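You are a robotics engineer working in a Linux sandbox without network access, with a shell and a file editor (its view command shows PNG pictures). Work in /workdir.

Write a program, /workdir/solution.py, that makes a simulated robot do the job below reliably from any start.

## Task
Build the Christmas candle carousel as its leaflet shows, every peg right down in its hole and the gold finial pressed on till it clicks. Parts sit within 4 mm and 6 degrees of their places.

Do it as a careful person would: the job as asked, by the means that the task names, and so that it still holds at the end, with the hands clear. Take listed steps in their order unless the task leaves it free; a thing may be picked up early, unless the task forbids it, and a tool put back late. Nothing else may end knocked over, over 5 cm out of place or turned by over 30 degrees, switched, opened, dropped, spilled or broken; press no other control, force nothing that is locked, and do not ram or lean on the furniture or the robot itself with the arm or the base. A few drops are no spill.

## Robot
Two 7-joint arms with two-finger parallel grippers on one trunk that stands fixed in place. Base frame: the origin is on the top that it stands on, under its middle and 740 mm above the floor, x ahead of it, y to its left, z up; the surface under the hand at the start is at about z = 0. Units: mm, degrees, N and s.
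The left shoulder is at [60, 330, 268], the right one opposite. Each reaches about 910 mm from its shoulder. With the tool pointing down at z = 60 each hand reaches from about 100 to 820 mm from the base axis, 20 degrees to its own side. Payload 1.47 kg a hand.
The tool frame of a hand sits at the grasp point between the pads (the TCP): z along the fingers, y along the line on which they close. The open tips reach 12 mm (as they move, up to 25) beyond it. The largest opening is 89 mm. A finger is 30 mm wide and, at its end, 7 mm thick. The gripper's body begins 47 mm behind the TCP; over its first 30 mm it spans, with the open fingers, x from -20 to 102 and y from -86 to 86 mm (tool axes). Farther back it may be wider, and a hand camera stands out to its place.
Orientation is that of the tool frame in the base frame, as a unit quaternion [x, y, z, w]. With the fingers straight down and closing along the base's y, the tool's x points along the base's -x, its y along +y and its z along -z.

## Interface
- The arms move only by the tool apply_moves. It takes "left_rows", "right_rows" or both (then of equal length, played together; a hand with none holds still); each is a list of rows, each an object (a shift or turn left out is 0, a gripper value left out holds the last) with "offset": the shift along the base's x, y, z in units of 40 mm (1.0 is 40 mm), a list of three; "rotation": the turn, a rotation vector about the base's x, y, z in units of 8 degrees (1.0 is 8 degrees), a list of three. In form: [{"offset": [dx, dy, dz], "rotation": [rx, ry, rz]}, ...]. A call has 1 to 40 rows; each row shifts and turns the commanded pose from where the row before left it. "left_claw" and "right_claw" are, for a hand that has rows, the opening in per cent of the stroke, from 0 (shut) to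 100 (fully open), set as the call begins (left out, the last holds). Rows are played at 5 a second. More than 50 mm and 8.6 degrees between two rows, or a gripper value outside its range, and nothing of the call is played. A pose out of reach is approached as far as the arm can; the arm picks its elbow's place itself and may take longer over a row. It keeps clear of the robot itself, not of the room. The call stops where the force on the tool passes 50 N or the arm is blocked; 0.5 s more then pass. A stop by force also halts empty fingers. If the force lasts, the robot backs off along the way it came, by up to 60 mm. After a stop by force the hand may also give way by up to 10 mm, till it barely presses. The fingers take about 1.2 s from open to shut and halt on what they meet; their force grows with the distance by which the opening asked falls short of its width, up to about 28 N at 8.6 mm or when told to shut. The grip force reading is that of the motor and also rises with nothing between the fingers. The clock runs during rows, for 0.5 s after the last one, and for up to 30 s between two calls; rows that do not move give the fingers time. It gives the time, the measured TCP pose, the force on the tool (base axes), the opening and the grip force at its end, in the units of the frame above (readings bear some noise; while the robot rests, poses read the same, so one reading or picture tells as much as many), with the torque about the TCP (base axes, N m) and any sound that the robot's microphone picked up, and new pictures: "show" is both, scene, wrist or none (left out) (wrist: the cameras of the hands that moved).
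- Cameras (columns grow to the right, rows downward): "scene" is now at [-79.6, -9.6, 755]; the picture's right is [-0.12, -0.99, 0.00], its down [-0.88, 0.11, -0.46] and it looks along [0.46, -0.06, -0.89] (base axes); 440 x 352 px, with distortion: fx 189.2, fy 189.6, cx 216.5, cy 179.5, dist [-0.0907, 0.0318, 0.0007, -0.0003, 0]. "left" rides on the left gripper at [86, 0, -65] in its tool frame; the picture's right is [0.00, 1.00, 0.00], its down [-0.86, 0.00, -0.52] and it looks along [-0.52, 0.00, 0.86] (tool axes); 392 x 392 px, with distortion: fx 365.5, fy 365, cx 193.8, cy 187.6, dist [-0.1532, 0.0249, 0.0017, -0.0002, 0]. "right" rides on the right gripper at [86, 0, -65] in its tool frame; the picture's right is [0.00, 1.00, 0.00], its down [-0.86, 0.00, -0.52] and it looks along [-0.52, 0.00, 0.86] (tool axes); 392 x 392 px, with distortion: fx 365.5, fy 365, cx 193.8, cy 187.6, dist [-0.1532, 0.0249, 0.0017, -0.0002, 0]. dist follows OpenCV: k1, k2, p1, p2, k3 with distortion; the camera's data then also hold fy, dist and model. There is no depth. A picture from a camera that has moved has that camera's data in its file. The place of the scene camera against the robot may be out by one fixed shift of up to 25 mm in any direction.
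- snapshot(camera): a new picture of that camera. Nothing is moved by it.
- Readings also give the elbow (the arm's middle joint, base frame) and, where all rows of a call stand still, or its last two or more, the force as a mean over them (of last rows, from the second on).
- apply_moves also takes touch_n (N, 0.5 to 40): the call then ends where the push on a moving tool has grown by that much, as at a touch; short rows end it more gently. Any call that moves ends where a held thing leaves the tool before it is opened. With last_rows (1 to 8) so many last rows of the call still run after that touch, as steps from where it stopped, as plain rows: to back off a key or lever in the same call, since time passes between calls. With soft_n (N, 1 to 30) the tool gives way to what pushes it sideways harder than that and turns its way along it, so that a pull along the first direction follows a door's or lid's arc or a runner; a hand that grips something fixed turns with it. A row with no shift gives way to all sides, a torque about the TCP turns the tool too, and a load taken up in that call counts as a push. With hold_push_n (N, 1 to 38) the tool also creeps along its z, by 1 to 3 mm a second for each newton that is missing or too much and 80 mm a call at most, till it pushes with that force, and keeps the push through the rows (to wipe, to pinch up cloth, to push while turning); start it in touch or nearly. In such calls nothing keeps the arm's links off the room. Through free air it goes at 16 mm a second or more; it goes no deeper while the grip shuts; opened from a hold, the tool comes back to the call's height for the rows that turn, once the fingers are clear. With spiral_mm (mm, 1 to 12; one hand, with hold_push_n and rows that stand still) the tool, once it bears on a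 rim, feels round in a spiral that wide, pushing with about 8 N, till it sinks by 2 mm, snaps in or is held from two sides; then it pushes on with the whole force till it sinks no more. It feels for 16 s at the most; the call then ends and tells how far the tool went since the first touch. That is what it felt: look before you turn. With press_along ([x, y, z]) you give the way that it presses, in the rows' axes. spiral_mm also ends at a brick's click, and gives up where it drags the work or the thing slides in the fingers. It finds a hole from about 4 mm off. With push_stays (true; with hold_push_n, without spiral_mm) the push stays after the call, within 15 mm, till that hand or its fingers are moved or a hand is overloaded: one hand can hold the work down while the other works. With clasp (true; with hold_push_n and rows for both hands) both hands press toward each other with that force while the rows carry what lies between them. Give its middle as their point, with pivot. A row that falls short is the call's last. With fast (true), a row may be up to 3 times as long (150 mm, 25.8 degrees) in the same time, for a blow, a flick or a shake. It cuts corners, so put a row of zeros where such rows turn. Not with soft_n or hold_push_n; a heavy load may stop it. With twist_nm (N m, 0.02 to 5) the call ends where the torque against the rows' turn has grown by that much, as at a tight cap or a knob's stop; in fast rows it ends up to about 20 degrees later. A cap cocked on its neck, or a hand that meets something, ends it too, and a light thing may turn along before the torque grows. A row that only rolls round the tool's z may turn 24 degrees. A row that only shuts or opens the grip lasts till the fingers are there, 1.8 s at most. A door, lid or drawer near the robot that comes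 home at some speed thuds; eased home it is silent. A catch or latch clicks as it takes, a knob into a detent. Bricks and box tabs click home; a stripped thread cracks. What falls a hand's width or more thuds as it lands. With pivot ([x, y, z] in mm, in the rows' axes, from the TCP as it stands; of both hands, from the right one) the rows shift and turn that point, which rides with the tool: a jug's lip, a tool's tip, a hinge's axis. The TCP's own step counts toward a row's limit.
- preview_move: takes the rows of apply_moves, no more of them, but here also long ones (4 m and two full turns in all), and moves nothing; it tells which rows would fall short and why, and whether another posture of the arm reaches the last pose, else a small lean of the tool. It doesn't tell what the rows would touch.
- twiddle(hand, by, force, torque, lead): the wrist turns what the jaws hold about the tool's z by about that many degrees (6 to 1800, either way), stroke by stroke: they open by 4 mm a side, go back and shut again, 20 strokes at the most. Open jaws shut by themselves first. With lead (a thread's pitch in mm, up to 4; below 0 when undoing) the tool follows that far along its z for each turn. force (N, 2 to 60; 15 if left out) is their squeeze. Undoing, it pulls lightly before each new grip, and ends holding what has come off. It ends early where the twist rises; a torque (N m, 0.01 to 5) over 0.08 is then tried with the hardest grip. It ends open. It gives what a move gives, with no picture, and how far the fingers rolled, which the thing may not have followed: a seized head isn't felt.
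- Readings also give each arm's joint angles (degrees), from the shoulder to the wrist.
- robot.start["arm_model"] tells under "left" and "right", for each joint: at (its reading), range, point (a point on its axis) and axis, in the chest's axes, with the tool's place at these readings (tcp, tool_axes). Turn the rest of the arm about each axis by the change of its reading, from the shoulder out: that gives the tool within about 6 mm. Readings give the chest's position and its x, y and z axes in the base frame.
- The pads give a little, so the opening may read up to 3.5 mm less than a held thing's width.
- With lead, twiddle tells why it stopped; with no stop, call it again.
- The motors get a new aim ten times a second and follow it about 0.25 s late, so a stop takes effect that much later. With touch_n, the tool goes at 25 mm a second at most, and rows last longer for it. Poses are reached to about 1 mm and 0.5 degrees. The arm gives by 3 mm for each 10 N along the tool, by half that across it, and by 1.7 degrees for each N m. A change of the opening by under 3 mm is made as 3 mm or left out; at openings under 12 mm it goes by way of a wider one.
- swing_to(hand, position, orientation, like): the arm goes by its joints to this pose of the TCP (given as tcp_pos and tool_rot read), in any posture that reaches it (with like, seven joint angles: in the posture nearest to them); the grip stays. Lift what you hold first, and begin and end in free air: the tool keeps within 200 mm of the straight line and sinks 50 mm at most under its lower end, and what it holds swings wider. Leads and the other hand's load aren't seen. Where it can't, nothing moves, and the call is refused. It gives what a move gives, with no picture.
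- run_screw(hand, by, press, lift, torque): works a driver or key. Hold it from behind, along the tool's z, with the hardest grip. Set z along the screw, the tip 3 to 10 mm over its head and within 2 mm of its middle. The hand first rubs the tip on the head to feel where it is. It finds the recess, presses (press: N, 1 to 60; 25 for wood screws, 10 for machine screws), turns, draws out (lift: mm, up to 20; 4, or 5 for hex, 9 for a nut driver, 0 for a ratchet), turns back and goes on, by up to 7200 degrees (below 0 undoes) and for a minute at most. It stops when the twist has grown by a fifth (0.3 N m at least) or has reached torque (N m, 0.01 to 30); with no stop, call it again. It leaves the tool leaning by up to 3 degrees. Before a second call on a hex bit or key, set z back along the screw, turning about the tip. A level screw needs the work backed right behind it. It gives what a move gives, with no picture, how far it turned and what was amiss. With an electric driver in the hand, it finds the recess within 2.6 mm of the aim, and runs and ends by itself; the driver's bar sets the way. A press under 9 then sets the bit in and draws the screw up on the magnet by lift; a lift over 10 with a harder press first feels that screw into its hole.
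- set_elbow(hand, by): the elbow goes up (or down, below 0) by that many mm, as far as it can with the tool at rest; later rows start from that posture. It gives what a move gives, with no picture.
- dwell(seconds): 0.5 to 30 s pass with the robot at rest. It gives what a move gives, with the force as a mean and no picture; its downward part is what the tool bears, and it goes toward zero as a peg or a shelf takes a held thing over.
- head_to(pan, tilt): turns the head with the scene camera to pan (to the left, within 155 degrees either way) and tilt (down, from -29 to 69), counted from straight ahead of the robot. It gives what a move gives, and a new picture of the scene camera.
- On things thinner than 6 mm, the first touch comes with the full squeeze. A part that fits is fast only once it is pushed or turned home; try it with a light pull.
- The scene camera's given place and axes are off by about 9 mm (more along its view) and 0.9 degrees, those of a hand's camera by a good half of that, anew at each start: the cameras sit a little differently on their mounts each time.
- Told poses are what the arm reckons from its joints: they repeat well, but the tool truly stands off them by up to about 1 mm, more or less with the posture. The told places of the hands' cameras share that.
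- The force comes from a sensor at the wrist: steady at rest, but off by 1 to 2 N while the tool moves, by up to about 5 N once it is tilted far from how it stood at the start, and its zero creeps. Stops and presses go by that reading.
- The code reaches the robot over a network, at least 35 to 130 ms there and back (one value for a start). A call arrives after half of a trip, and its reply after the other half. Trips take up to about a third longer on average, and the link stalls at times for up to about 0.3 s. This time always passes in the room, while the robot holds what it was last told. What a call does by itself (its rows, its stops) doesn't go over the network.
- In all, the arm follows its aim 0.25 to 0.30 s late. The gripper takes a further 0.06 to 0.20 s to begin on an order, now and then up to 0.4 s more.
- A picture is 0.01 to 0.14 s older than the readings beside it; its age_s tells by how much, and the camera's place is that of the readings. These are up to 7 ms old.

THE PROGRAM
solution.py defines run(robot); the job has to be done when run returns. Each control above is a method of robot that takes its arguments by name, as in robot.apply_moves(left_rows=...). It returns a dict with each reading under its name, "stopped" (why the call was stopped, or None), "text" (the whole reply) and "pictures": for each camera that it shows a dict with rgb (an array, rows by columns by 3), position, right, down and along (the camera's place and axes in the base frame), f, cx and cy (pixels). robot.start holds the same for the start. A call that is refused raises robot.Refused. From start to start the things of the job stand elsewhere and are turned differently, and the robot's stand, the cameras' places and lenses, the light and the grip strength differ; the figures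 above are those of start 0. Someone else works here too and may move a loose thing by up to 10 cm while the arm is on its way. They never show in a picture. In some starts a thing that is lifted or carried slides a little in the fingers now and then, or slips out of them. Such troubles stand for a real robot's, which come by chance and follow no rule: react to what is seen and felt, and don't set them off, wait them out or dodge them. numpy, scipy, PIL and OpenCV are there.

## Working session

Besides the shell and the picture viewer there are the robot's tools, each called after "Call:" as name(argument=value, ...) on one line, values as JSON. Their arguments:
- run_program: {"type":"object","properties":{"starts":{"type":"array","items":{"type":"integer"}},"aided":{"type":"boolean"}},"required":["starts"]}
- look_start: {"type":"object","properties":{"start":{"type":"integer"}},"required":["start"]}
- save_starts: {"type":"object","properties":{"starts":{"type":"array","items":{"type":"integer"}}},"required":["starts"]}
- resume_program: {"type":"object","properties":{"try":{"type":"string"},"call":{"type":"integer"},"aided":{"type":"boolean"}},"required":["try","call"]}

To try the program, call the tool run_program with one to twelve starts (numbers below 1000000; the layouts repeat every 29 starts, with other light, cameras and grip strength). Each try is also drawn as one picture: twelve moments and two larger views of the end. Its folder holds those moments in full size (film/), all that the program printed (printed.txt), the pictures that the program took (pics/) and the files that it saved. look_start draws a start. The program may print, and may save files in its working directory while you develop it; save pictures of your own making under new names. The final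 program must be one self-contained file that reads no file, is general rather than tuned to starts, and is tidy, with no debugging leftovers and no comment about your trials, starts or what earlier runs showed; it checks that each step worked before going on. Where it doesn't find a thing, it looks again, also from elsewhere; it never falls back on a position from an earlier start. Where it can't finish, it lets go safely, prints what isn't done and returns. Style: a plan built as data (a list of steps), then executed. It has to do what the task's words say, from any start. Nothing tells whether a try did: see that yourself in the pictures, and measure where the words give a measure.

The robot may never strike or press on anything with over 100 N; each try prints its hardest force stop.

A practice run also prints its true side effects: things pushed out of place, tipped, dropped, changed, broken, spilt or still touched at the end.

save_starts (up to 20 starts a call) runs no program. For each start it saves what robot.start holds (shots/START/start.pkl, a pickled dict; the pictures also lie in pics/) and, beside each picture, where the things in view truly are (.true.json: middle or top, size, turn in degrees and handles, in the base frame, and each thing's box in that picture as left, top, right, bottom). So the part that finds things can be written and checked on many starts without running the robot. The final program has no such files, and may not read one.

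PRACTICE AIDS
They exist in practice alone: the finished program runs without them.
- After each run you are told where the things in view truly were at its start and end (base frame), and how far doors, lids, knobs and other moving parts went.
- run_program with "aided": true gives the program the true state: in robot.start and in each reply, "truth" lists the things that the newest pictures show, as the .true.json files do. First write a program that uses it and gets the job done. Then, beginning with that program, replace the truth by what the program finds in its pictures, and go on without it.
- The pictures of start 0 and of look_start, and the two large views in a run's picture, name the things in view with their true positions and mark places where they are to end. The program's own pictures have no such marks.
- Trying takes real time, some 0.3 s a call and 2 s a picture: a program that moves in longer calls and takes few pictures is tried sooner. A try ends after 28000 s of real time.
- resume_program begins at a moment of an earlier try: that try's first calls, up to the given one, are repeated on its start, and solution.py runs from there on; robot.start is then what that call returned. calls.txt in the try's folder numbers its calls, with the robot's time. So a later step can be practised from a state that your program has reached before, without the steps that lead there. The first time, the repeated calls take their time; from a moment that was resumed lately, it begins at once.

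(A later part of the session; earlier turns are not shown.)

```bash
cd /workdir; mkdir -p dev; cat > dev/lib0.py <<'EOF'
import numpy as np, cv2, pickle, time, json
from scipy.spatial.transform import Rotation as Rot
DOWN=np.array([[-1.,0,0],[0,1,0],[0,0,-1]])
def rz(a): return Rot.from_euler('z',a,degrees=True).as_matrix()
def ry(a): return Rot.from_euler('y',a,degrees=True).as_matrix()
def rx(a): return Rot.from_euler('x',a,degrees=True).as_matrix()
class Cam:
    def __init__(s,p):
        s.rgb=p.get('rgb'); s.o=np.array(p['position'],float)
        s.R=np.array([p['right'],p['down'],p['along']],float)
        s.K=np.array([[p['f'],0,p['cx']],[0,p['fy'],p['cy']],[0,0,1.]]); s.d=np.array(p['dist'],float)
    def rays(s,uv):
        n=cv2.undistortPointsIter(np.array(uv,float).reshape(-1,1,2),s.K,s.d,None,None,(3,30,1e-8)).reshape(-1,2)
        return np.c_[n,np.ones(len(n))]@s.R
    def ground(s,uv,z=0):
        r=s.rays(uv); return s.o+r*((z-s.o[2])/r[:,2])[:,None]
    def proj(s,P):
        c=(np.array(P,float).reshape(-1,3)-s.o)@s.R.T
        x,y=c[:,0]/c[:,2],c[:,1]/c[:,2]; r=x*x+y*y; k1,k2,p1,p2,k3=s.d
        f=1+k1*r+k2*r*r+k3*r**3
        return np.c_[(x*f+2*p1*x*y+p2*(r+2*x*x))*s.K[0,0]+s.K[0,2],(y*f+p1*(r+2*y*y)+2*p2*x*y)*s.K[1,1]+s.K[1,2]]
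def tri(cams,uvs):
    A=np.zeros((3,3));b=np.zeros(3)
    for c,uv in zip(cams,uvs):
        r=c.rays([uv])[0]; r/=np.linalg.norm(r); M=np.eye(3)-np.outer(r,r); A+=M; b+=M@c.o
    return np.linalg.solve(A,b)
CAMP=np.array([86.,0,-65]); CAMA=np.array([-0.5155,0,0.857])
class Bot:
    def __init__(s,robot):
        s.r=robot; s.last=robot.start; s.n=0; s.pics={}
    def pose(s,h): return np.array(s.last[h+'_tcp_pos']),Rot.from_quat(s.last[h+'_tool_rot']).as_matrix()
    def rows(s,h,p,R,step=40,ang=8):
        p0,R0=s.pose(h); d=np.array(p)-p0; w=np.degrees(Rot.from_matrix(R@R0.T).as_rotvec())
        n=int(max(1,np.ceil(np.linalg.norm(d)/step),np.ceil(np.linalg.norm(w)/ang)))
        return [dict(offset=(d/n/40).tolist(),rotation=(w/n/8).tolist()) for _ in range(n)]
    def go(s,h,p,R=None,claw=None,step=40,**k):
        if R is None: R=s.pose(h)[1]
        a={h+'_rows':s.rows(h,p,R,step)}
        if claw is not None: a[h+'_claw']=claw
        s.last=s.r.apply_moves(**a,**k)
        q,Q=s.pose(h); e=np.linalg.norm(q-p); ea=np.degrees(Rot.from_matrix(R@Q.T).magnitude())
        if s.last['stopped'] or e>2 or ea>1: print('go',h,np.round(p),'err',round(e,1),round(ea,1),s.last['stopped'])
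        return s.last
    def snap(s,h,name):
        r=s.r.snapshot(camera=h); s.pics[name]=dict(r['pictures'][h],truth=r.get('truth')); return r
    def view(s,h,name,target,dist,yaw=0,pitch=0):
        """pitch: camera's angle from straight down"""
        R=rz(yaw)@ry(-(pitch-31))@DOWN
        p=np.array(target)-R@CAMA*dist-R@CAMP
        s.go(h,p,R); s.snap(h,name)
    def save(s): pickle.dump(s.pics,open('pics.pkl','wb'))
EOF
python3 - <<'EOF'
import sys; sys.path.insert(0,'dev')
from lib0 import *
s=pickle.load(open('shots/0/start.pkl','rb'))
L,R,S=[Cam(s['pictures'][k]) for k in('left','right','scene')]
print(L.ground([[335,190],[0,168]]),R.ground([[275,152],[251,273]]))
print(S.ground([[165/2.2+70,222/2.2+50],[354/2.2+70,213/2.2+50]]))
for z in (200,240,280): print(z,S.ground([[135/2.2+70,72/2.2+50],[355/2.2+70,65/2.2+50]],z))
EOF
```

```text
[[ 531.71476394  286.46010435    0.        ]
 [ 497.97695702 -143.27013368    0.        ]] [[ 497.09078478 -133.32418889    0.        ]
 [ 690.32520594 -145.57673528    0.        ]]
[[ 508.58686637  275.87486883    0.        ]
 [ 480.05734836 -149.10087912    0.        ]]
200 [[ 764.82673563  294.02396877  200.        ]
 [ 721.60464084 -176.93099091  200.        ]]
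240 [[ 703.96715108  272.14116021  240.        ]
 [ 663.86016222 -164.87109967  240.        ]]
280 [[ 643.10756653  250.25835165  280.        ]
 [ 606.1156836  -152.81120843  280.        ]]
```

```bash
cd /workdir; cat > dev/e1.py <<'EOF'
def run(robot):
    b=Bot(robot)
    b.go('right',[330,-330,330],DOWN)
    A=np.array([532,286,0.]);B=np.array([498,-140,0.]); up=np.array([0.34,-0.03,0.94])
    for r,hh,pitch in((0,228,65),(1,138,62),(2,48,55)):
        for c in (range(4) if r%2==0 else range(3,-1,-1)):
            t=A+(B-A)*(c+.5)/4+up*hh
            b.view('left',f'L{r}{c}',t,175,yaw=-4.5,pitch=pitch)
    b.go('left',[350,200,330],DOWN)
    b.save()
    print(b.last['text'])
EOF
cat dev/lib0.py dev/e1.py > solution.py
```

```text
(no output)
```

Call:
run_program(starts=[0], aided=true)

```text
start 0: the program ran to its end; ended at 24 s after 26 calls; force stops 0; side effects: none; picture: runs/003_start0/film.png
truly, at the start (base frame, mm): carousel base middle [311.0, -123.0, 21.0], turned -91.0 degrees; round turntable middle [184.0, 81.0, 17.0], turned -72.0 degrees; toadstool middle [146.0, -92.0, 25.0], turned -112.0 degrees; fir tree middle [177.0, -278.0, 32.0], turned -31.0 degrees; fir tree middle [577.0, -220.0, 32.0], turned 21.0 degrees; turned pillar middle [252.0, -271.0, 79.0], turned -89.0 degrees; turned pillar middle [322.0, -269.0, 79.0], turned -89.0 degrees; turned pillar middle [392.0, -267.0, 79.0], turned -89.0 degrees; candle middle [383.0, -320.0, 46.0], turned -89.0 degrees; candle middle [433.0, -319.0, 46.0], turned -89.0 degrees; candle middle [483.0, -317.0, 46.0], turned -89.0 degrees; three-cornered crown middle [519.0, -474.0, 13.0], turned 149.0 degrees; long spindle middle [462.0, -266.0, 95.0], turned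 -89.0 degrees; fan hub middle [255.0, 213.0, 12.0], turned 169.0 degrees; fan vane middle [314.0, 371.0, 8.0], turned -107.0 degrees; fan vane middle [419.0, 239.0, 28.0], turned 0.0 degrees
truly, at the end (base frame, mm): carousel base middle [311.0, -123.0, 21.0], turned -91.0 degrees; round turntable middle [184.0, 81.0, 17.0], turned -72.0 degrees; toadstool middle [146.0, -92.0, 25.0], turned -112.0 degrees; fir tree middle [177.0, -278.0, 32.0], turned -31.0 degrees; fir tree middle [577.0, -220.0, 32.0], turned 21.0 degrees; turned pillar middle [252.0, -271.0, 79.0], turned -89.0 degrees; turned pillar middle [322.0, -269.0, 79.0], turned -89.0 degrees; turned pillar middle [392.0, -267.0, 79.0], turned -89.0 degrees; candle middle [383.0, -320.0, 46.0], turned -89.0 degrees; candle middle [433.0, -319.0, 46.0], turned -89.0 degrees; candle middle [483.0, -317.0, 46.0], turned -89.0 degrees; three-cornered crown middle [519.0, -474.0, 13.0], turned 149.0 degrees; long spindle middle [462.0, -266.0, 95.0], turned -89.0 degrees; fan hub middle [255.0, 213.0, 12.0], turned 169.0 degrees; fan vane middle [314.0, 371.0, 8.0], turned -107.0 degrees; fan vane middle [419.0, 239.0, 28.0], turned 0.0 degrees
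time: 23.6
left_tcp_pos: [350.1, 200.6, 329.5]
left_tool_rot: [0.0, 1.0, -0.003, -0.001]
left_force: [0.2, -0.2, 0.3]
left_torque: [0.02, 0.02, 0.01]
left_gripper_width: 88.8
left_finger_force: 0.0
left_joint angles: [41.8, -32.6, -13.3, 129.0, -6.8, 82.8, -148.7]
left_elbow: [-17.1, 415.0, 542.0]
right_tcp_pos: [330.2, -330.0, 329.6]
right_tool_rot: [-0.001, 1.0, 0.0, 0.0]
right_force: [-0.1, 0.4, -0.1]
right_torque: [-0.04, -0.02, -0.01]
right_gripper_width: 88.8
right_finger_force: 0.0
right_joint angles: [62.6, -57.8, -35.5, 132.7, -29.7, 98.3, -143.0]
right_elbow: [-15.9, -544.0, 460.1]
left joints allow a turn about the tool's z of: [100.0, -360.0]
chest position: [0.0, 0.0, 267.9]
chest axes: [[1.0, 0.0001, -0.0001], [-0.0001, 1.0, 0.0001], [0.0001, -0.0001, 1.0]]
head pan, tilt: [-6.9, 62.7]
```

```bash
cd /workdir; ls runs/003_start0 runs/003_start0/*/ | head -60; python3 - <<'EOF'
import sys; sys.path.insert(0,'dev')
from lib0 import *
P=pickle.load(open('runs/003_start0/pics.pkl','rb'))
im=np.vstack([np.hstack([P[f'L{r}{c}']['rgb'][::-1,::-1,::-1][60:350,50:350] for c in range(4)]) for r in range(3)])
im=cv2.resize(im,None,fx=1.65,fy=1.65,interpolation=cv2.INTER_CUBIC)
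cv2.imwrite('tmp/a.png',im)
print(P['L00']['truth'])
EOF
```

```text
runs/003_start0:
calls.txt
film
film.png
pics
pics.pkl
printed.txt
solution.py

runs/003_start0/film/:
00_0s.png
01_0s.png
02_6s.png
03_6s.png
04_13s.png
05_13s.png
06_18s.png
07_18s.png
08_24s.png
09_24s.png
10_24s.png
11_24s.png

runs/003_start0/pics/:
000_left.json
000_left.png
000_right.json
000_right.png
000_scene.json
000_scene.png
003_left.json
003_left.png
005_left.json
005_left.png
008_left.json
008_left.png
010_left.json
010_left.png
012_left.json
012_left.png
014_left.json
014_left.png
017_left.json
017_left.png
019_left.json
019_left.png
021_left.json
021_left.png
024_left.json
024_left.png
026_left.json
026_left.png
028_left.json
028_left.png
[{'name': 'carousel base', 'centre': [311.0, -123.0, 21.0], 'size': [197.0, 224.0, 41.0], 'yaw': -91.0, 'tilt': 0, 'foot_top_z': [0.0, 41.0]}, {'name': 'round turntable', 'centre': [184.0, 81.0, 17.0], 'size': [110.0, 110.0, 34.0], 'yaw': -72.0, 'tilt': 0, 'foot_top_z': [0.0, 34.0]}, {'name': 'toadstool', 'centre': [146.0, -92.0, 25.0], 'size': [30.0, 30.0, 50.0], 'yaw': -112.0, 'tilt': 0, 'foot_top_z': [0.0, 50.0]}, {'name': 'fir tree', 'centre': [177.0, -278.0, 32.0], 'size': [28.0, 28.0, 64.0], 'yaw': -31.0, 'tilt': 0, 'foot_top_z': [0.0, 64.0]}, {'name': 'fir tree', 'centre': [577.0, -220.0, 32.0], 'size': [28.0, 28.0, 64.0], 'yaw': 21.0, 'tilt': 0, 'foot_top_z': [0.0, 64.0]}, {'name': 'turned pillar', 'centre': [252.0, -271.0, 79.0], 'size': [17.0, 17.0, 143.0], 'yaw': -89.0, 'tilt': 0, 'foot_top_z': [7.0, 150.0]}, {'name': 'turned pillar', 'centre': [322.0, -269.0, 79.0], 'size': [17.0, 17.0, 143.0], 'yaw': -89.0, 'tilt': 0, 'foot_top_z': [7.0, 150.0]}, {'name': 'turned pillar', 'centre': [392.0, -267.0, 79.0], 'size': [17.0, 17.0, 143.0], 'yaw':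 -89.0, 'tilt': 0, 'foot_top_z': [7.0, 150.0]}, {'name': 'candle', 'centre': [383.0, -320.0, 46.0], 'size': [14.0, 14.0, 80.0], 'yaw': -89.0, 'tilt': 0, 'foot_top_z': [6.0, 86.0]}, {'name': 'candle', 'centre': [433.0, -319.0, 46.0], 'size': [14.0, 14.0, 80.0], 'yaw': -89.0, 'tilt': 0, 'foot_top_z': [6.0, 86.0]}, {'name': 'candle', 'centre': [483.0, -317.0, 46.0], 'size': [14.0, 14.0, 80.0], 'yaw': -89.0, 'tilt': 0, 'foot_top_z': [6.0, 86.0]}, {'name': 'three-cornered crown', 'centre': [519.0, -474.0, 13.0], 'size': [165.0, 147.0, 26.0], 'yaw': 149.0, 'tilt': 0, 'foot_top_z': [0.0, 26.0]}, {'name': 'long spindle', 'centre': [462.0, -266.0, 95.0], 'size': [12.0, 12.0, 178.0], 'yaw': -89.0, 'tilt': 0, 'foot_top_z': [6.0, 184.0]}, {'name': 'fan hub', 'centre': [255.0, 213.0, 12.0], 'size': [58.0, 58.0, 24.0], 'yaw': 169.0, 'tilt': 0, 'foot_top_z': [0.0, 24.0]}, {'name': 'fan vane', 'centre': [314.0, 371.0, 8.0], 'size': [107.0, 43.0, 40.0], 'yaw': -107.0, 'tilt': 31, 'foot_top_z': [-32.0, 47.0]}, {'name': 'fan vane', 'centre': [419.0, 239.0, 28.0], 'size': [107.0, 43.0, 40.0], 'yaw': 0.0, 'tilt': 0, 'foot_top_z': [8.0, 48.0]}]
```

View /workdir/tmp/a.png

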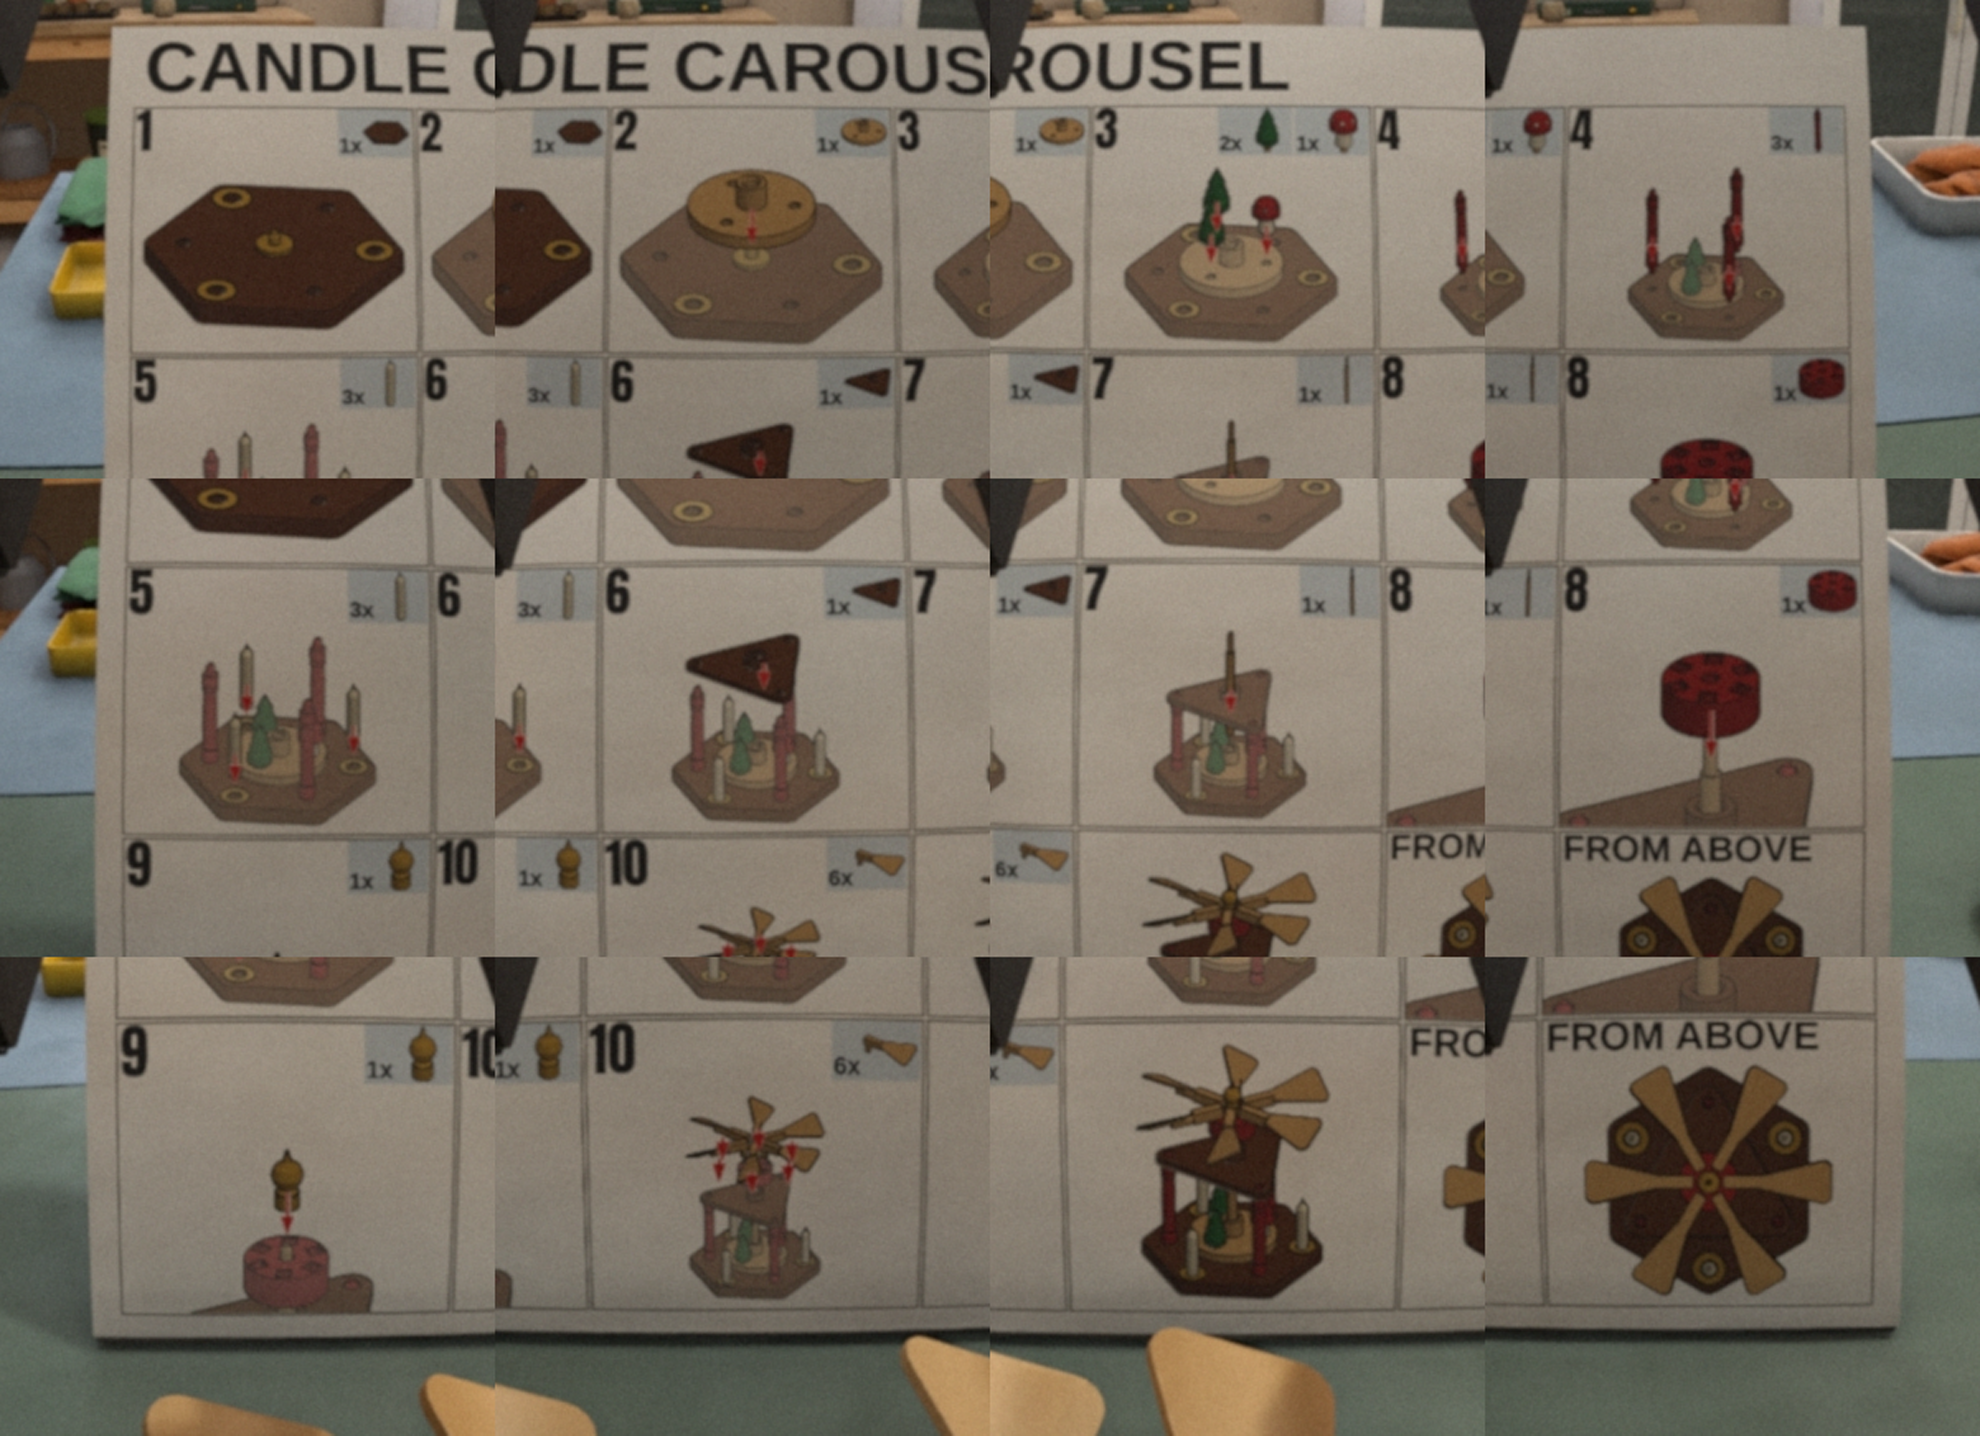

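```bash
cd /workdir
python3 - <<'EOF'
import sys; sys.path.insert(0,'dev')
from lib0 import *
s=pickle.load(open('shots/0/start.pkl','rb'))
L,R,S=[Cam(s['pictures'][k]) for k in('left','right','scene')]
print(S.ground(np.array([[116,230],[195,405],[190,330],[115,312]])/2.2+[70,50],10))
EOF
cat > dev/e2.py <<'EOF'
def run(robot):
    b=Bot(robot)
    b.go('right',[330,-450,330],DOWN)
    T=[311,-123,20]
    for i,(y,p,d) in enumerate([(0,31,330),(-45,10,300),(-90,31,300),(-130,20,300),(-90,55,280),(-60,0,280),(-20,45,320),(20,15,320)]):
        b.view('left',f'baseL{i}',T,d,y,p)
    b.view('left','pin0',[311,-123,30],160,-60,60)
    b.go('left',[250,50,200],DOWN)
    for n,T in (('tt',[184,81,20]),('hub',[255,213,20])):
        for i,(y,p,d) in enumerate([(0,0,190),(-60,31,170),(-90,62,170)]):
            b.view('left',f'{n}{i}',T,d,y,p)
    b.go('left',[300,300,200],DOWN)
    for n,T,vs in (('vl',[314,371,8],[(0,0,190),(0,31,170),(60,50,170)]),('fin',[500,372,8],[(30,0,180),(30,31,160),(10,55,160)]),('vr',[419,239,28],[(0,0,185),(0,31,170),(0,62,170),(-90,31,170),(-90,65,170)])):
        for i,(y,p,d) in enumerate(vs):
            b.view('left',f'{n}{i}',T,d,y,p)
    b.go('left',[330,350,330],DOWN)
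    T=[311,-123,20]
    for i,(y,p,d) in enumerate([(0,31,330),(45,10,300),(90,31,330),(130,20,330),(90,45,360),(60,0,300),(20,45,320),(-30,15,340)]):
        b.view('right',f'baseR{i}',T,d,y,p)
    b.go('right',[400,-400,280],DOWN)
    for n,T,vs in (('cr',[519,-474,13],[(0,0,250),(-20,31,200),(-20,60,200)]),):
        for i,(y,p,d) in enumerate(vs):
            b.view('right',f'{n}{i}',T,d,y,p)
    b.go('right',[400,-480,280],DOWN)
    b.view('right','rack0',[430,-280,110],260,90,70)
    b.go('right',[400,-480,330],DOWN)
    b.save()
    print(b.last['text'])
EOF
cat dev/lib0.py dev/e2.py > solution.py
```

```text
[[493.69714268 381.53257583  10.        ]
 [ 92.17976487 197.48121598  10.        ]
 [236.72616464 208.84469167  10.        ]
 [292.47760416 361.08580217  10.        ]]
```

Call:
run_program(starts=[0], aided=true)

```text
start 0: the program ran to its end; ended at 102 s after 83 calls; force stops 0; side effects: none; picture: runs/004_start0/film.png
truly, at the start (base frame, mm): carousel base middle [311.0, -123.0, 21.0], turned -91.0 degrees; round turntable middle [184.0, 81.0, 17.0], turned -72.0 degrees; toadstool middle [146.0, -92.0, 25.0], turned -112.0 degrees; fir tree middle [177.0, -278.0, 32.0], turned -31.0 degrees; fir tree middle [577.0, -220.0, 32.0], turned 21.0 degrees; turned pillar middle [252.0, -271.0, 79.0], turned -89.0 degrees; turned pillar middle [322.0, -269.0, 79.0], turned -89.0 degrees; turned pillar middle [392.0, -267.0, 79.0], turned -89.0 degrees; candle middle [383.0, -320.0, 46.0], turned -89.0 degrees; candle middle [433.0, -319.0, 46.0], turned -89.0 degrees; candle middle [483.0, -317.0, 46.0], turned -89.0 degrees; three-cornered crown middle [519.0, -474.0, 13.0], turned 149.0 degrees; long spindle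 middle [462.0, -266.0, 95.0], turned -89.0 degrees; fan hub middle [255.0, 213.0, 12.0], turned 169.0 degrees; fan vane middle [314.0, 371.0, 8.0], turned -107.0 degrees; fan vane middle [419.0, 239.0, 28.0], turned 0.0 degrees
truly, at the end (base frame, mm): carousel base middle [311.0, -123.0, 21.0], turned -91.0 degrees; round turntable middle [184.0, 81.0, 17.0], turned -72.0 degrees; toadstool middle [146.0, -92.0, 25.0], turned -112.0 degrees; fir tree middle [177.0, -278.0, 32.0], turned -31.0 degrees; fir tree middle [577.0, -220.0, 32.0], turned 21.0 degrees; turned pillar middle [252.0, -271.0, 79.0], turned -89.0 degrees; turned pillar middle [322.0, -269.0, 79.0], turned -88.0 degrees; turned pillar middle [392.0, -267.0, 79.0], turned -89.0 degrees; candle middle [383.0, -320.0, 46.0], turned -89.0 degrees; candle middle [433.0, -319.0, 46.0], turned -89.0 degrees; candle middle [483.0, -317.0, 46.0], turned -89.0 degrees; three-cornered crown middle [519.0, -474.0, 13.0], turned 149.0 degrees; long spindle middle [462.0, -266.0, 95.0], turned -89.0 degrees; fan hub middle [255.0, 213.0, 12.0], turned 169.0 degrees; fan vane middle [314.0, 371.0, 8.0], turned -107.0 degrees; fan vane middle [419.0, 239.0, 28.0], turned 0.0 degrees
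go left [331. -99. 222.] err 32.9 26.7 None
go left [191. -79. 204.] err 2.2 0.2 None
go left [184. 124.  88.] err 30.2 29.8 None
go left [255. 256.  88.] err 40.2 39.0 None
go left [300 300 200] err 2.1 1.1 None
go left [419. 241. 109.] err 14.0 29.4 None
go left [419. 285.  94.] err 46.7 38.1 None
go right [ 337. -154.  250.] err 30.6 20.9 None
go right [ 311. -279.  232.] err 86.3 24.4 None
go right [ 430. -417.  202.] err 60.4 55.7 None
time: 101.7
left_tcp_pos: [330.1, 349.3, 329.7]
left_tool_rot: [0.0, 1.0, 0.0, 0.0]
left_force: [-0.1, 0.2, -0.2]
left_torque: [-0.01, -0.01, -0.01]
left_gripper_width: 88.8
left_finger_force: 0.0
left_joint angles: [-92.1, 77.9, 141.3, 129.3, -43.4, 117.3, -125.0]
left_elbow: [82.9, 609.1, 370.2]
right_tcp_pos: [399.6, -479.9, 331.4]
right_tool_rot: [0.003, 1.0, 0.0, 0.002]
right_force: [-0.5, -0.1, -0.3]
right_torque: [0.02, -0.08, -0.01]
right_gripper_width: 88.8
right_finger_force: 0.0
right_joint angles: [93.5, -86.4, -42.0, 112.7, -62.9, 131.2, -141.5]
right_elbow: [112.9, -617.0, 325.0]
right joints allow a turn about the tool's z of: [360.0, -40.0]
chest position: [0.0, 0.0, 267.9]
chest axes: [[1.0, 0.0001, 0.0], [-0.0001, 1.0, 0.0], [0.0, 0.0, 1.0]]
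head pan, tilt: [-6.9, 62.7]
```

```bash
cd /workdir; cat > dev/mont.py <<'EOF'
import sys,pickle,cv2,numpy as np
def mont(ims,out,cols=4,sc=1.25,labels=None):
    o=[]
    for i,im in enumerate(ims):
        im=cv2.resize(np.ascontiguousarray(im[:,:,::-1]),None,fx=sc,fy=sc,interpolation=cv2.INTER_CUBIC)
        if labels: cv2.putText(im,str(labels[i]),(4,18),0,.6,(0,255,255),1)
        o.append(im)
    while len(o)%cols: o.append(np.zeros_like(o[0]))
    cv2.imwrite(out,np.vstack([np.hstack(o[i:i+cols]) for i in range(0,len(o),cols)]))
if __name__=='__main__':
    P=pickle.load(open(sys.argv[1]+'/pics.pkl','rb')); ks=sys.argv[4:]
    mont([P[k]['rgb'][::-1,::-1] for k in ks],'tmp/a.png',int(sys.argv[2]),float(sys.argv[3]),ks)
EOF
python3 dev/mont.py runs/004_start0 4 1.25 baseL0 pin0 tt0 tt2 hub0 hub1 cr1 cr2 fin0 fin1 fin2 rack0; cp tmp/a.png tmp/b.png;  python3 dev/mont.py runs/004_start0 4 1.25 vl0 vl1 vl2 vr0 vr1 vr2 vr3 vr4
```

```text
(no output)
```

View /workdir/tmp/b.png

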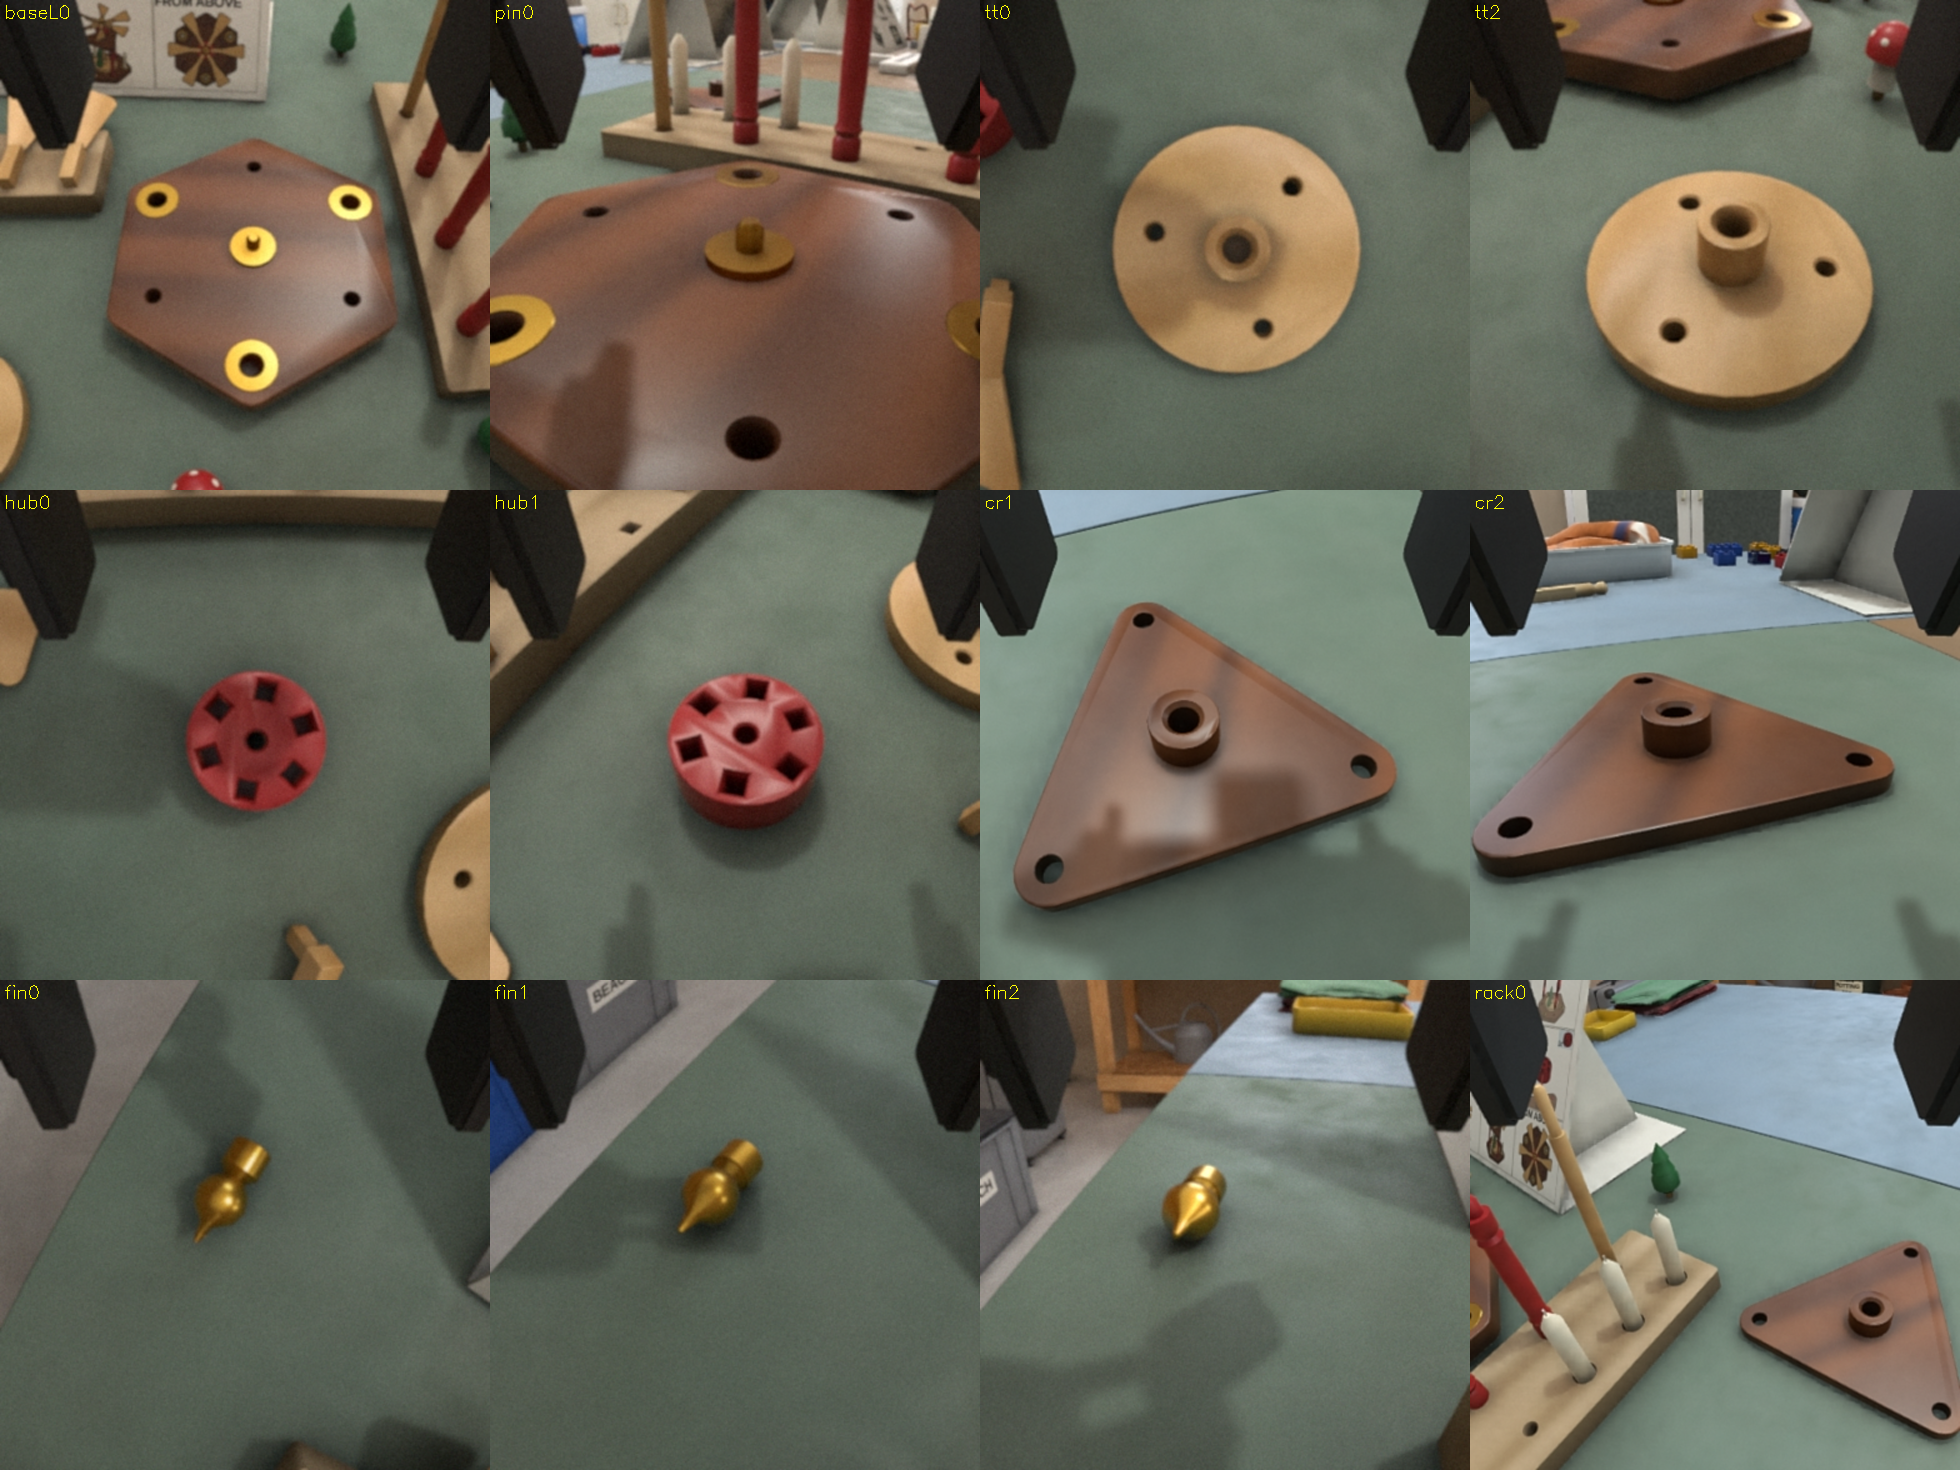

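View /workdir/tmp/a.png

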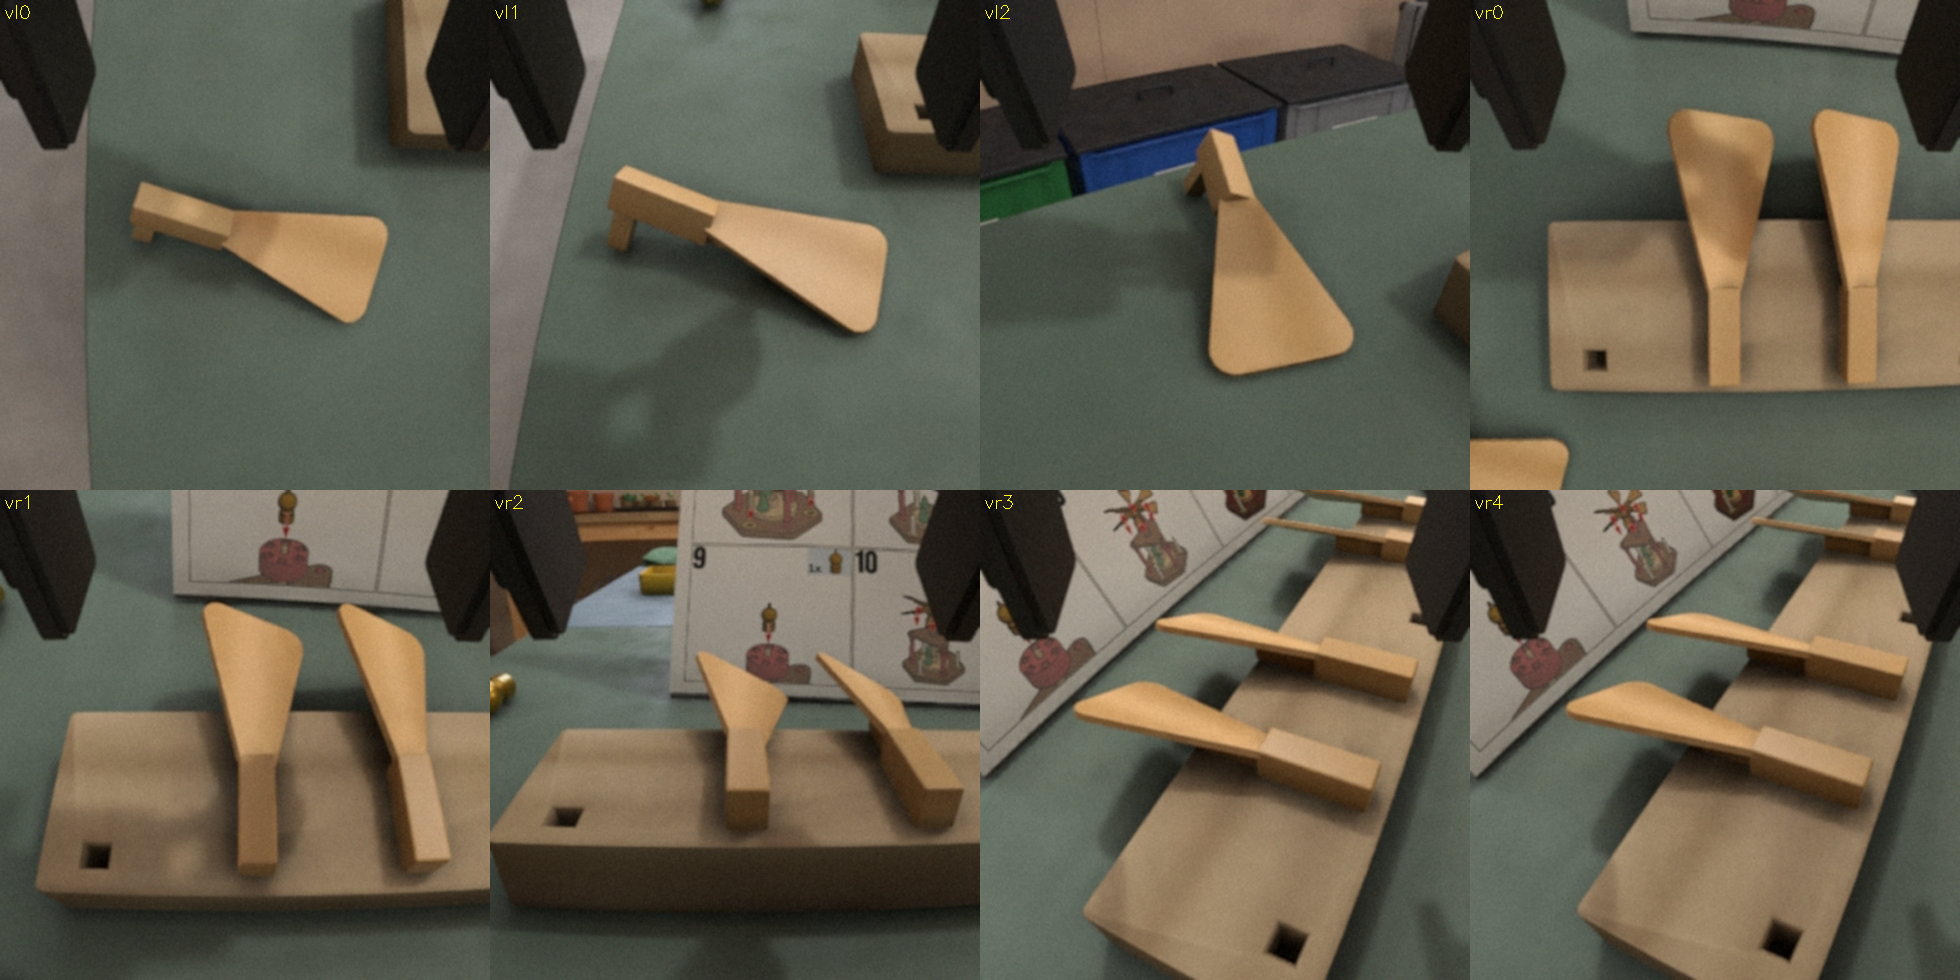

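```bash
cd /workdir; head -c 1200 runs/004_start0/calls.txt; python3 - <<'EOF'
import sys; sys.path.insert(0,'dev')
from lib0 import *
np.set_printoptions(precision=2,suppress=True,linewidth=150)
for i in range(8):
    s=pickle.load(open(f'shots/{i}/start.pkl','rb'))
    for h in('left','right'):
        c=Cam(s['pictures'][h]); R=Rot.from_quat(s[h+'_tool_rot']).as_matrix()
        print(i,h,s[h+'_tcp_pos'],R.T@(c.o-s[h+'_tcp_pos']),(R.T@c.R[2])*100,c.K[0,0],c.K[:2,2],c.d[:2],s['arm_model'][h]['point'][0],s['chest position'])
P=pickle.load(open('runs/004_start0/pics.pkl','rb'))
c=Cam(P['baseL0'])
uv=391-np.array([[254,167],[153,296],[352,299],[157,200],[350,202],[251,365],[253,247]])/1.25
g=c.ground(uv,25); print(g, np.linalg.norm(g-g[:6].mean(0),axis=1))
EOF
```

```text
1 2.6 s apply_moves
2 5.7 s apply_moves
3 5.8 s snapshot
4 8.7 s apply_moves
5 8.8 s snapshot
6 11.1 s apply_moves
7 11.2 s snapshot
8 12.5 s apply_moves
9 12.6 s snapshot
10 14.3 s apply_moves
11 14.4 s snapshot
12 17.0 s apply_moves
13 17.1 s snapshot
14 19.8 s apply_moves
15 20.0 s snapshot
16 22.0 s apply_moves
17 22.2 s snapshot
18 25.3 s apply_moves
19 25.4 s snapshot
20 27.9 s apply_moves
21 29.4 s apply_moves
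22 29.6 s snapshot
23 32.0 s apply_moves
24 32.2 s snapshot
25 33.5 s apply_moves
26 33.7 s snapshot
27 36.4 s apply_moves
28 36.5 s snapshot
29 39.0 s apply_moves
30 39.1 s snapshot
31 40.0 s apply_moves
32 40.1 s snapshot
33 42.9 s apply_moves
34 44.4 s apply_moves
35 44.5 s snapshot
36 46.0 s apply_moves
37 46.1 s snapshot
38 49.1 s apply_moves
39 49.2 s snapshot
40 51.7 s apply_moves
41 51.9 s snapshot
42 53.3 s apply_moves
43 53.5 s snapshot
44 55.1 s apply_moves
45 55.3 s snapshot
46 57.5 s apply_moves
47 57.7 s snapshot
48 59.3 s apply_moves
49 59.4 s snapshot
50 61.1 s apply_moves
51 61.2 s snapshot
52 63.9 s apply_moves
53 64.1 s snapshot
54 65.0 s apply_moves
55 65.1 s snapshot
56 67.6 s apply_moves
57 70.8 s apply_moves
58 70.9 s snapshot
59 73.8 s apply_mov0 left [377.4, 103.8, 329.4] [ 86.5  -0.1 -65. ] [-51.51  -0.01  85.72] 365.5 [193.8 187.6] [-0.15  0.02] [60.0, 330.0, 0.0] [0.0, 0.0, 267.9]
0 right [401.4, -229.3, 320.7] [ 87.1   0.7 -63.7] [-51.58   0.05  85.67] 365.5 [193.8 187.6] [-0.15  0.02] [60.0, -330.0, 0.0] [0.0, 0.0, 267.9]
1 left [326.1, 458.2, 356.9] [ 86.7  -0.4 -64.7] [-51.66   0.06  85.62] 365.5 [193.8 187.6] [-0.15  0.02] [60.0, 330.0, 0.0] [0.1, 0.1, 268.0]
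1 right [386.4, 63.5, 352.4] [ 86.8   0.7 -63.9] [-51.72   0.12  85.58] 365.5 [193.8 187.6] [-0.15  0.02] [60.0, -330.0, 0.0] [0.1, 0.1, 268.0]
2 left [441.5, 464.2, 277.8] [ 86.7  -0.3 -64.8] [-51.55   0.04  85.69] 365.5 [193.8 187.6] [-0.15  0.02] [60.0, 330.0, 0.0] [0.0, 0.0, 268.0]
2 right [461.6, 33.7, 293.8] [ 86.7   1.  -63.6] [-51.55   0.    85.69] 365.5 [193.8 187.6] [-0.15  0.02] [60.0, -330.0, 0.0] [0.0, 0.0, 268.0]
3 left [382.6, 85.9, 301.1] [ 86.47  -0.35 -65.17] [-51.67  -0.12  85.62] 365.5 [193.8 187.6] [-0.15  0.02] [60.0, 330.0, 0.0] [-0.1, 0.2, 267.9]
3 right [400.9, -231.3, 273.8] [ 86.77   1.2  -63.67] [-51.72   0.    85.58] 365.5 [193.8 187.6] [-0.15  0.02] [60.0, -330.0, 0.0] [-0.1, 0.2, 267.9]
4 left [363.7, 494.7, 321.9] [ 86.1   -0.57 -65.  ] [-51.61   0.16  85.66] 365.5 [193.8 187.6] [-0.15  0.02] [60.0, 330.0, 0.0] [-0.1, 0.1, 268.1]
4 right [461.8, 30.2, 315.9] [ 87.    1.1 -63.4] [-51.7    0.09  85.59] 365.5 [193.8 187.6] [-0.15  0.02] [60.0, -330.0, 0.0] [-0.1, 0.1, 268.1]
5 left [326.3, 471.4, 357.1] [ 86.7   -0.53 -64.4 ] [-51.73   0.04  85.58] 365.5 [193.8 187.6] [-0.15  0.02] [60.0, 330.0, 0.0] [-0.1, 0.0, 268.0]
5 right [457.4, 71.8, 273.7] [ 87.1    0.83 -63.5 ] [-51.7   -0.08  85.59] 365.5 [193.8 187.6] [-0.15  0.02] [60.0, -330.0, 0.0] [-0.1, 0.0, 268.0]
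6 left [385.0, 72.7, 328.8] [ 86.6   -0.93 -64.8 ] [-51.83   0.24  85.52] 365.5 [193.8 187.6] [-0.15  0.02] [60.0, 330.0, 0.0] [0.2, -0.0, 268.0]
6 right [446.2, -409.0, 274.1] [ 86.    0.8 -62.1] [-51.74   0.03  85.58] 365.5 [193.8 187.6] [-0.15  0.02] [60.0, -330.0, 0.0] [0.2, -0.0, 268.0]
7 left [490.9, 28.4, 327.1] [ 86.67  -0.26 -64.77] [-51.77   0.22  85.55] 365.5 [193.8 187.6] [-0.15  0.02] [60.0, 330.0, 0.0] [-0.0, 0.1, 268.0]
7 right [224.9, -695.0, 316.8] [ 87.    1.  -63.6] [-51.72   0.21  85.59] 365.5 [193.8 187.6] [-0.15  0.02] [60.0, -330.0, 0.0] [-0.0, 0.1, 268.0]
[[ 391.27 -129.29   25.  ]
 [ 275.76  -59.45   25.  ]
 [ 273.2  -194.63   25.  ]
 [ 357.96  -53.96   25.  ]
 [ 355.8  -203.09   25.  ]
 [ 227.72 -125.79   25.  ]
 [ 314.93 -127.78   25.  ]] [77.67 78.05 78.19 86.05 86.39 85.92  1.32]
```

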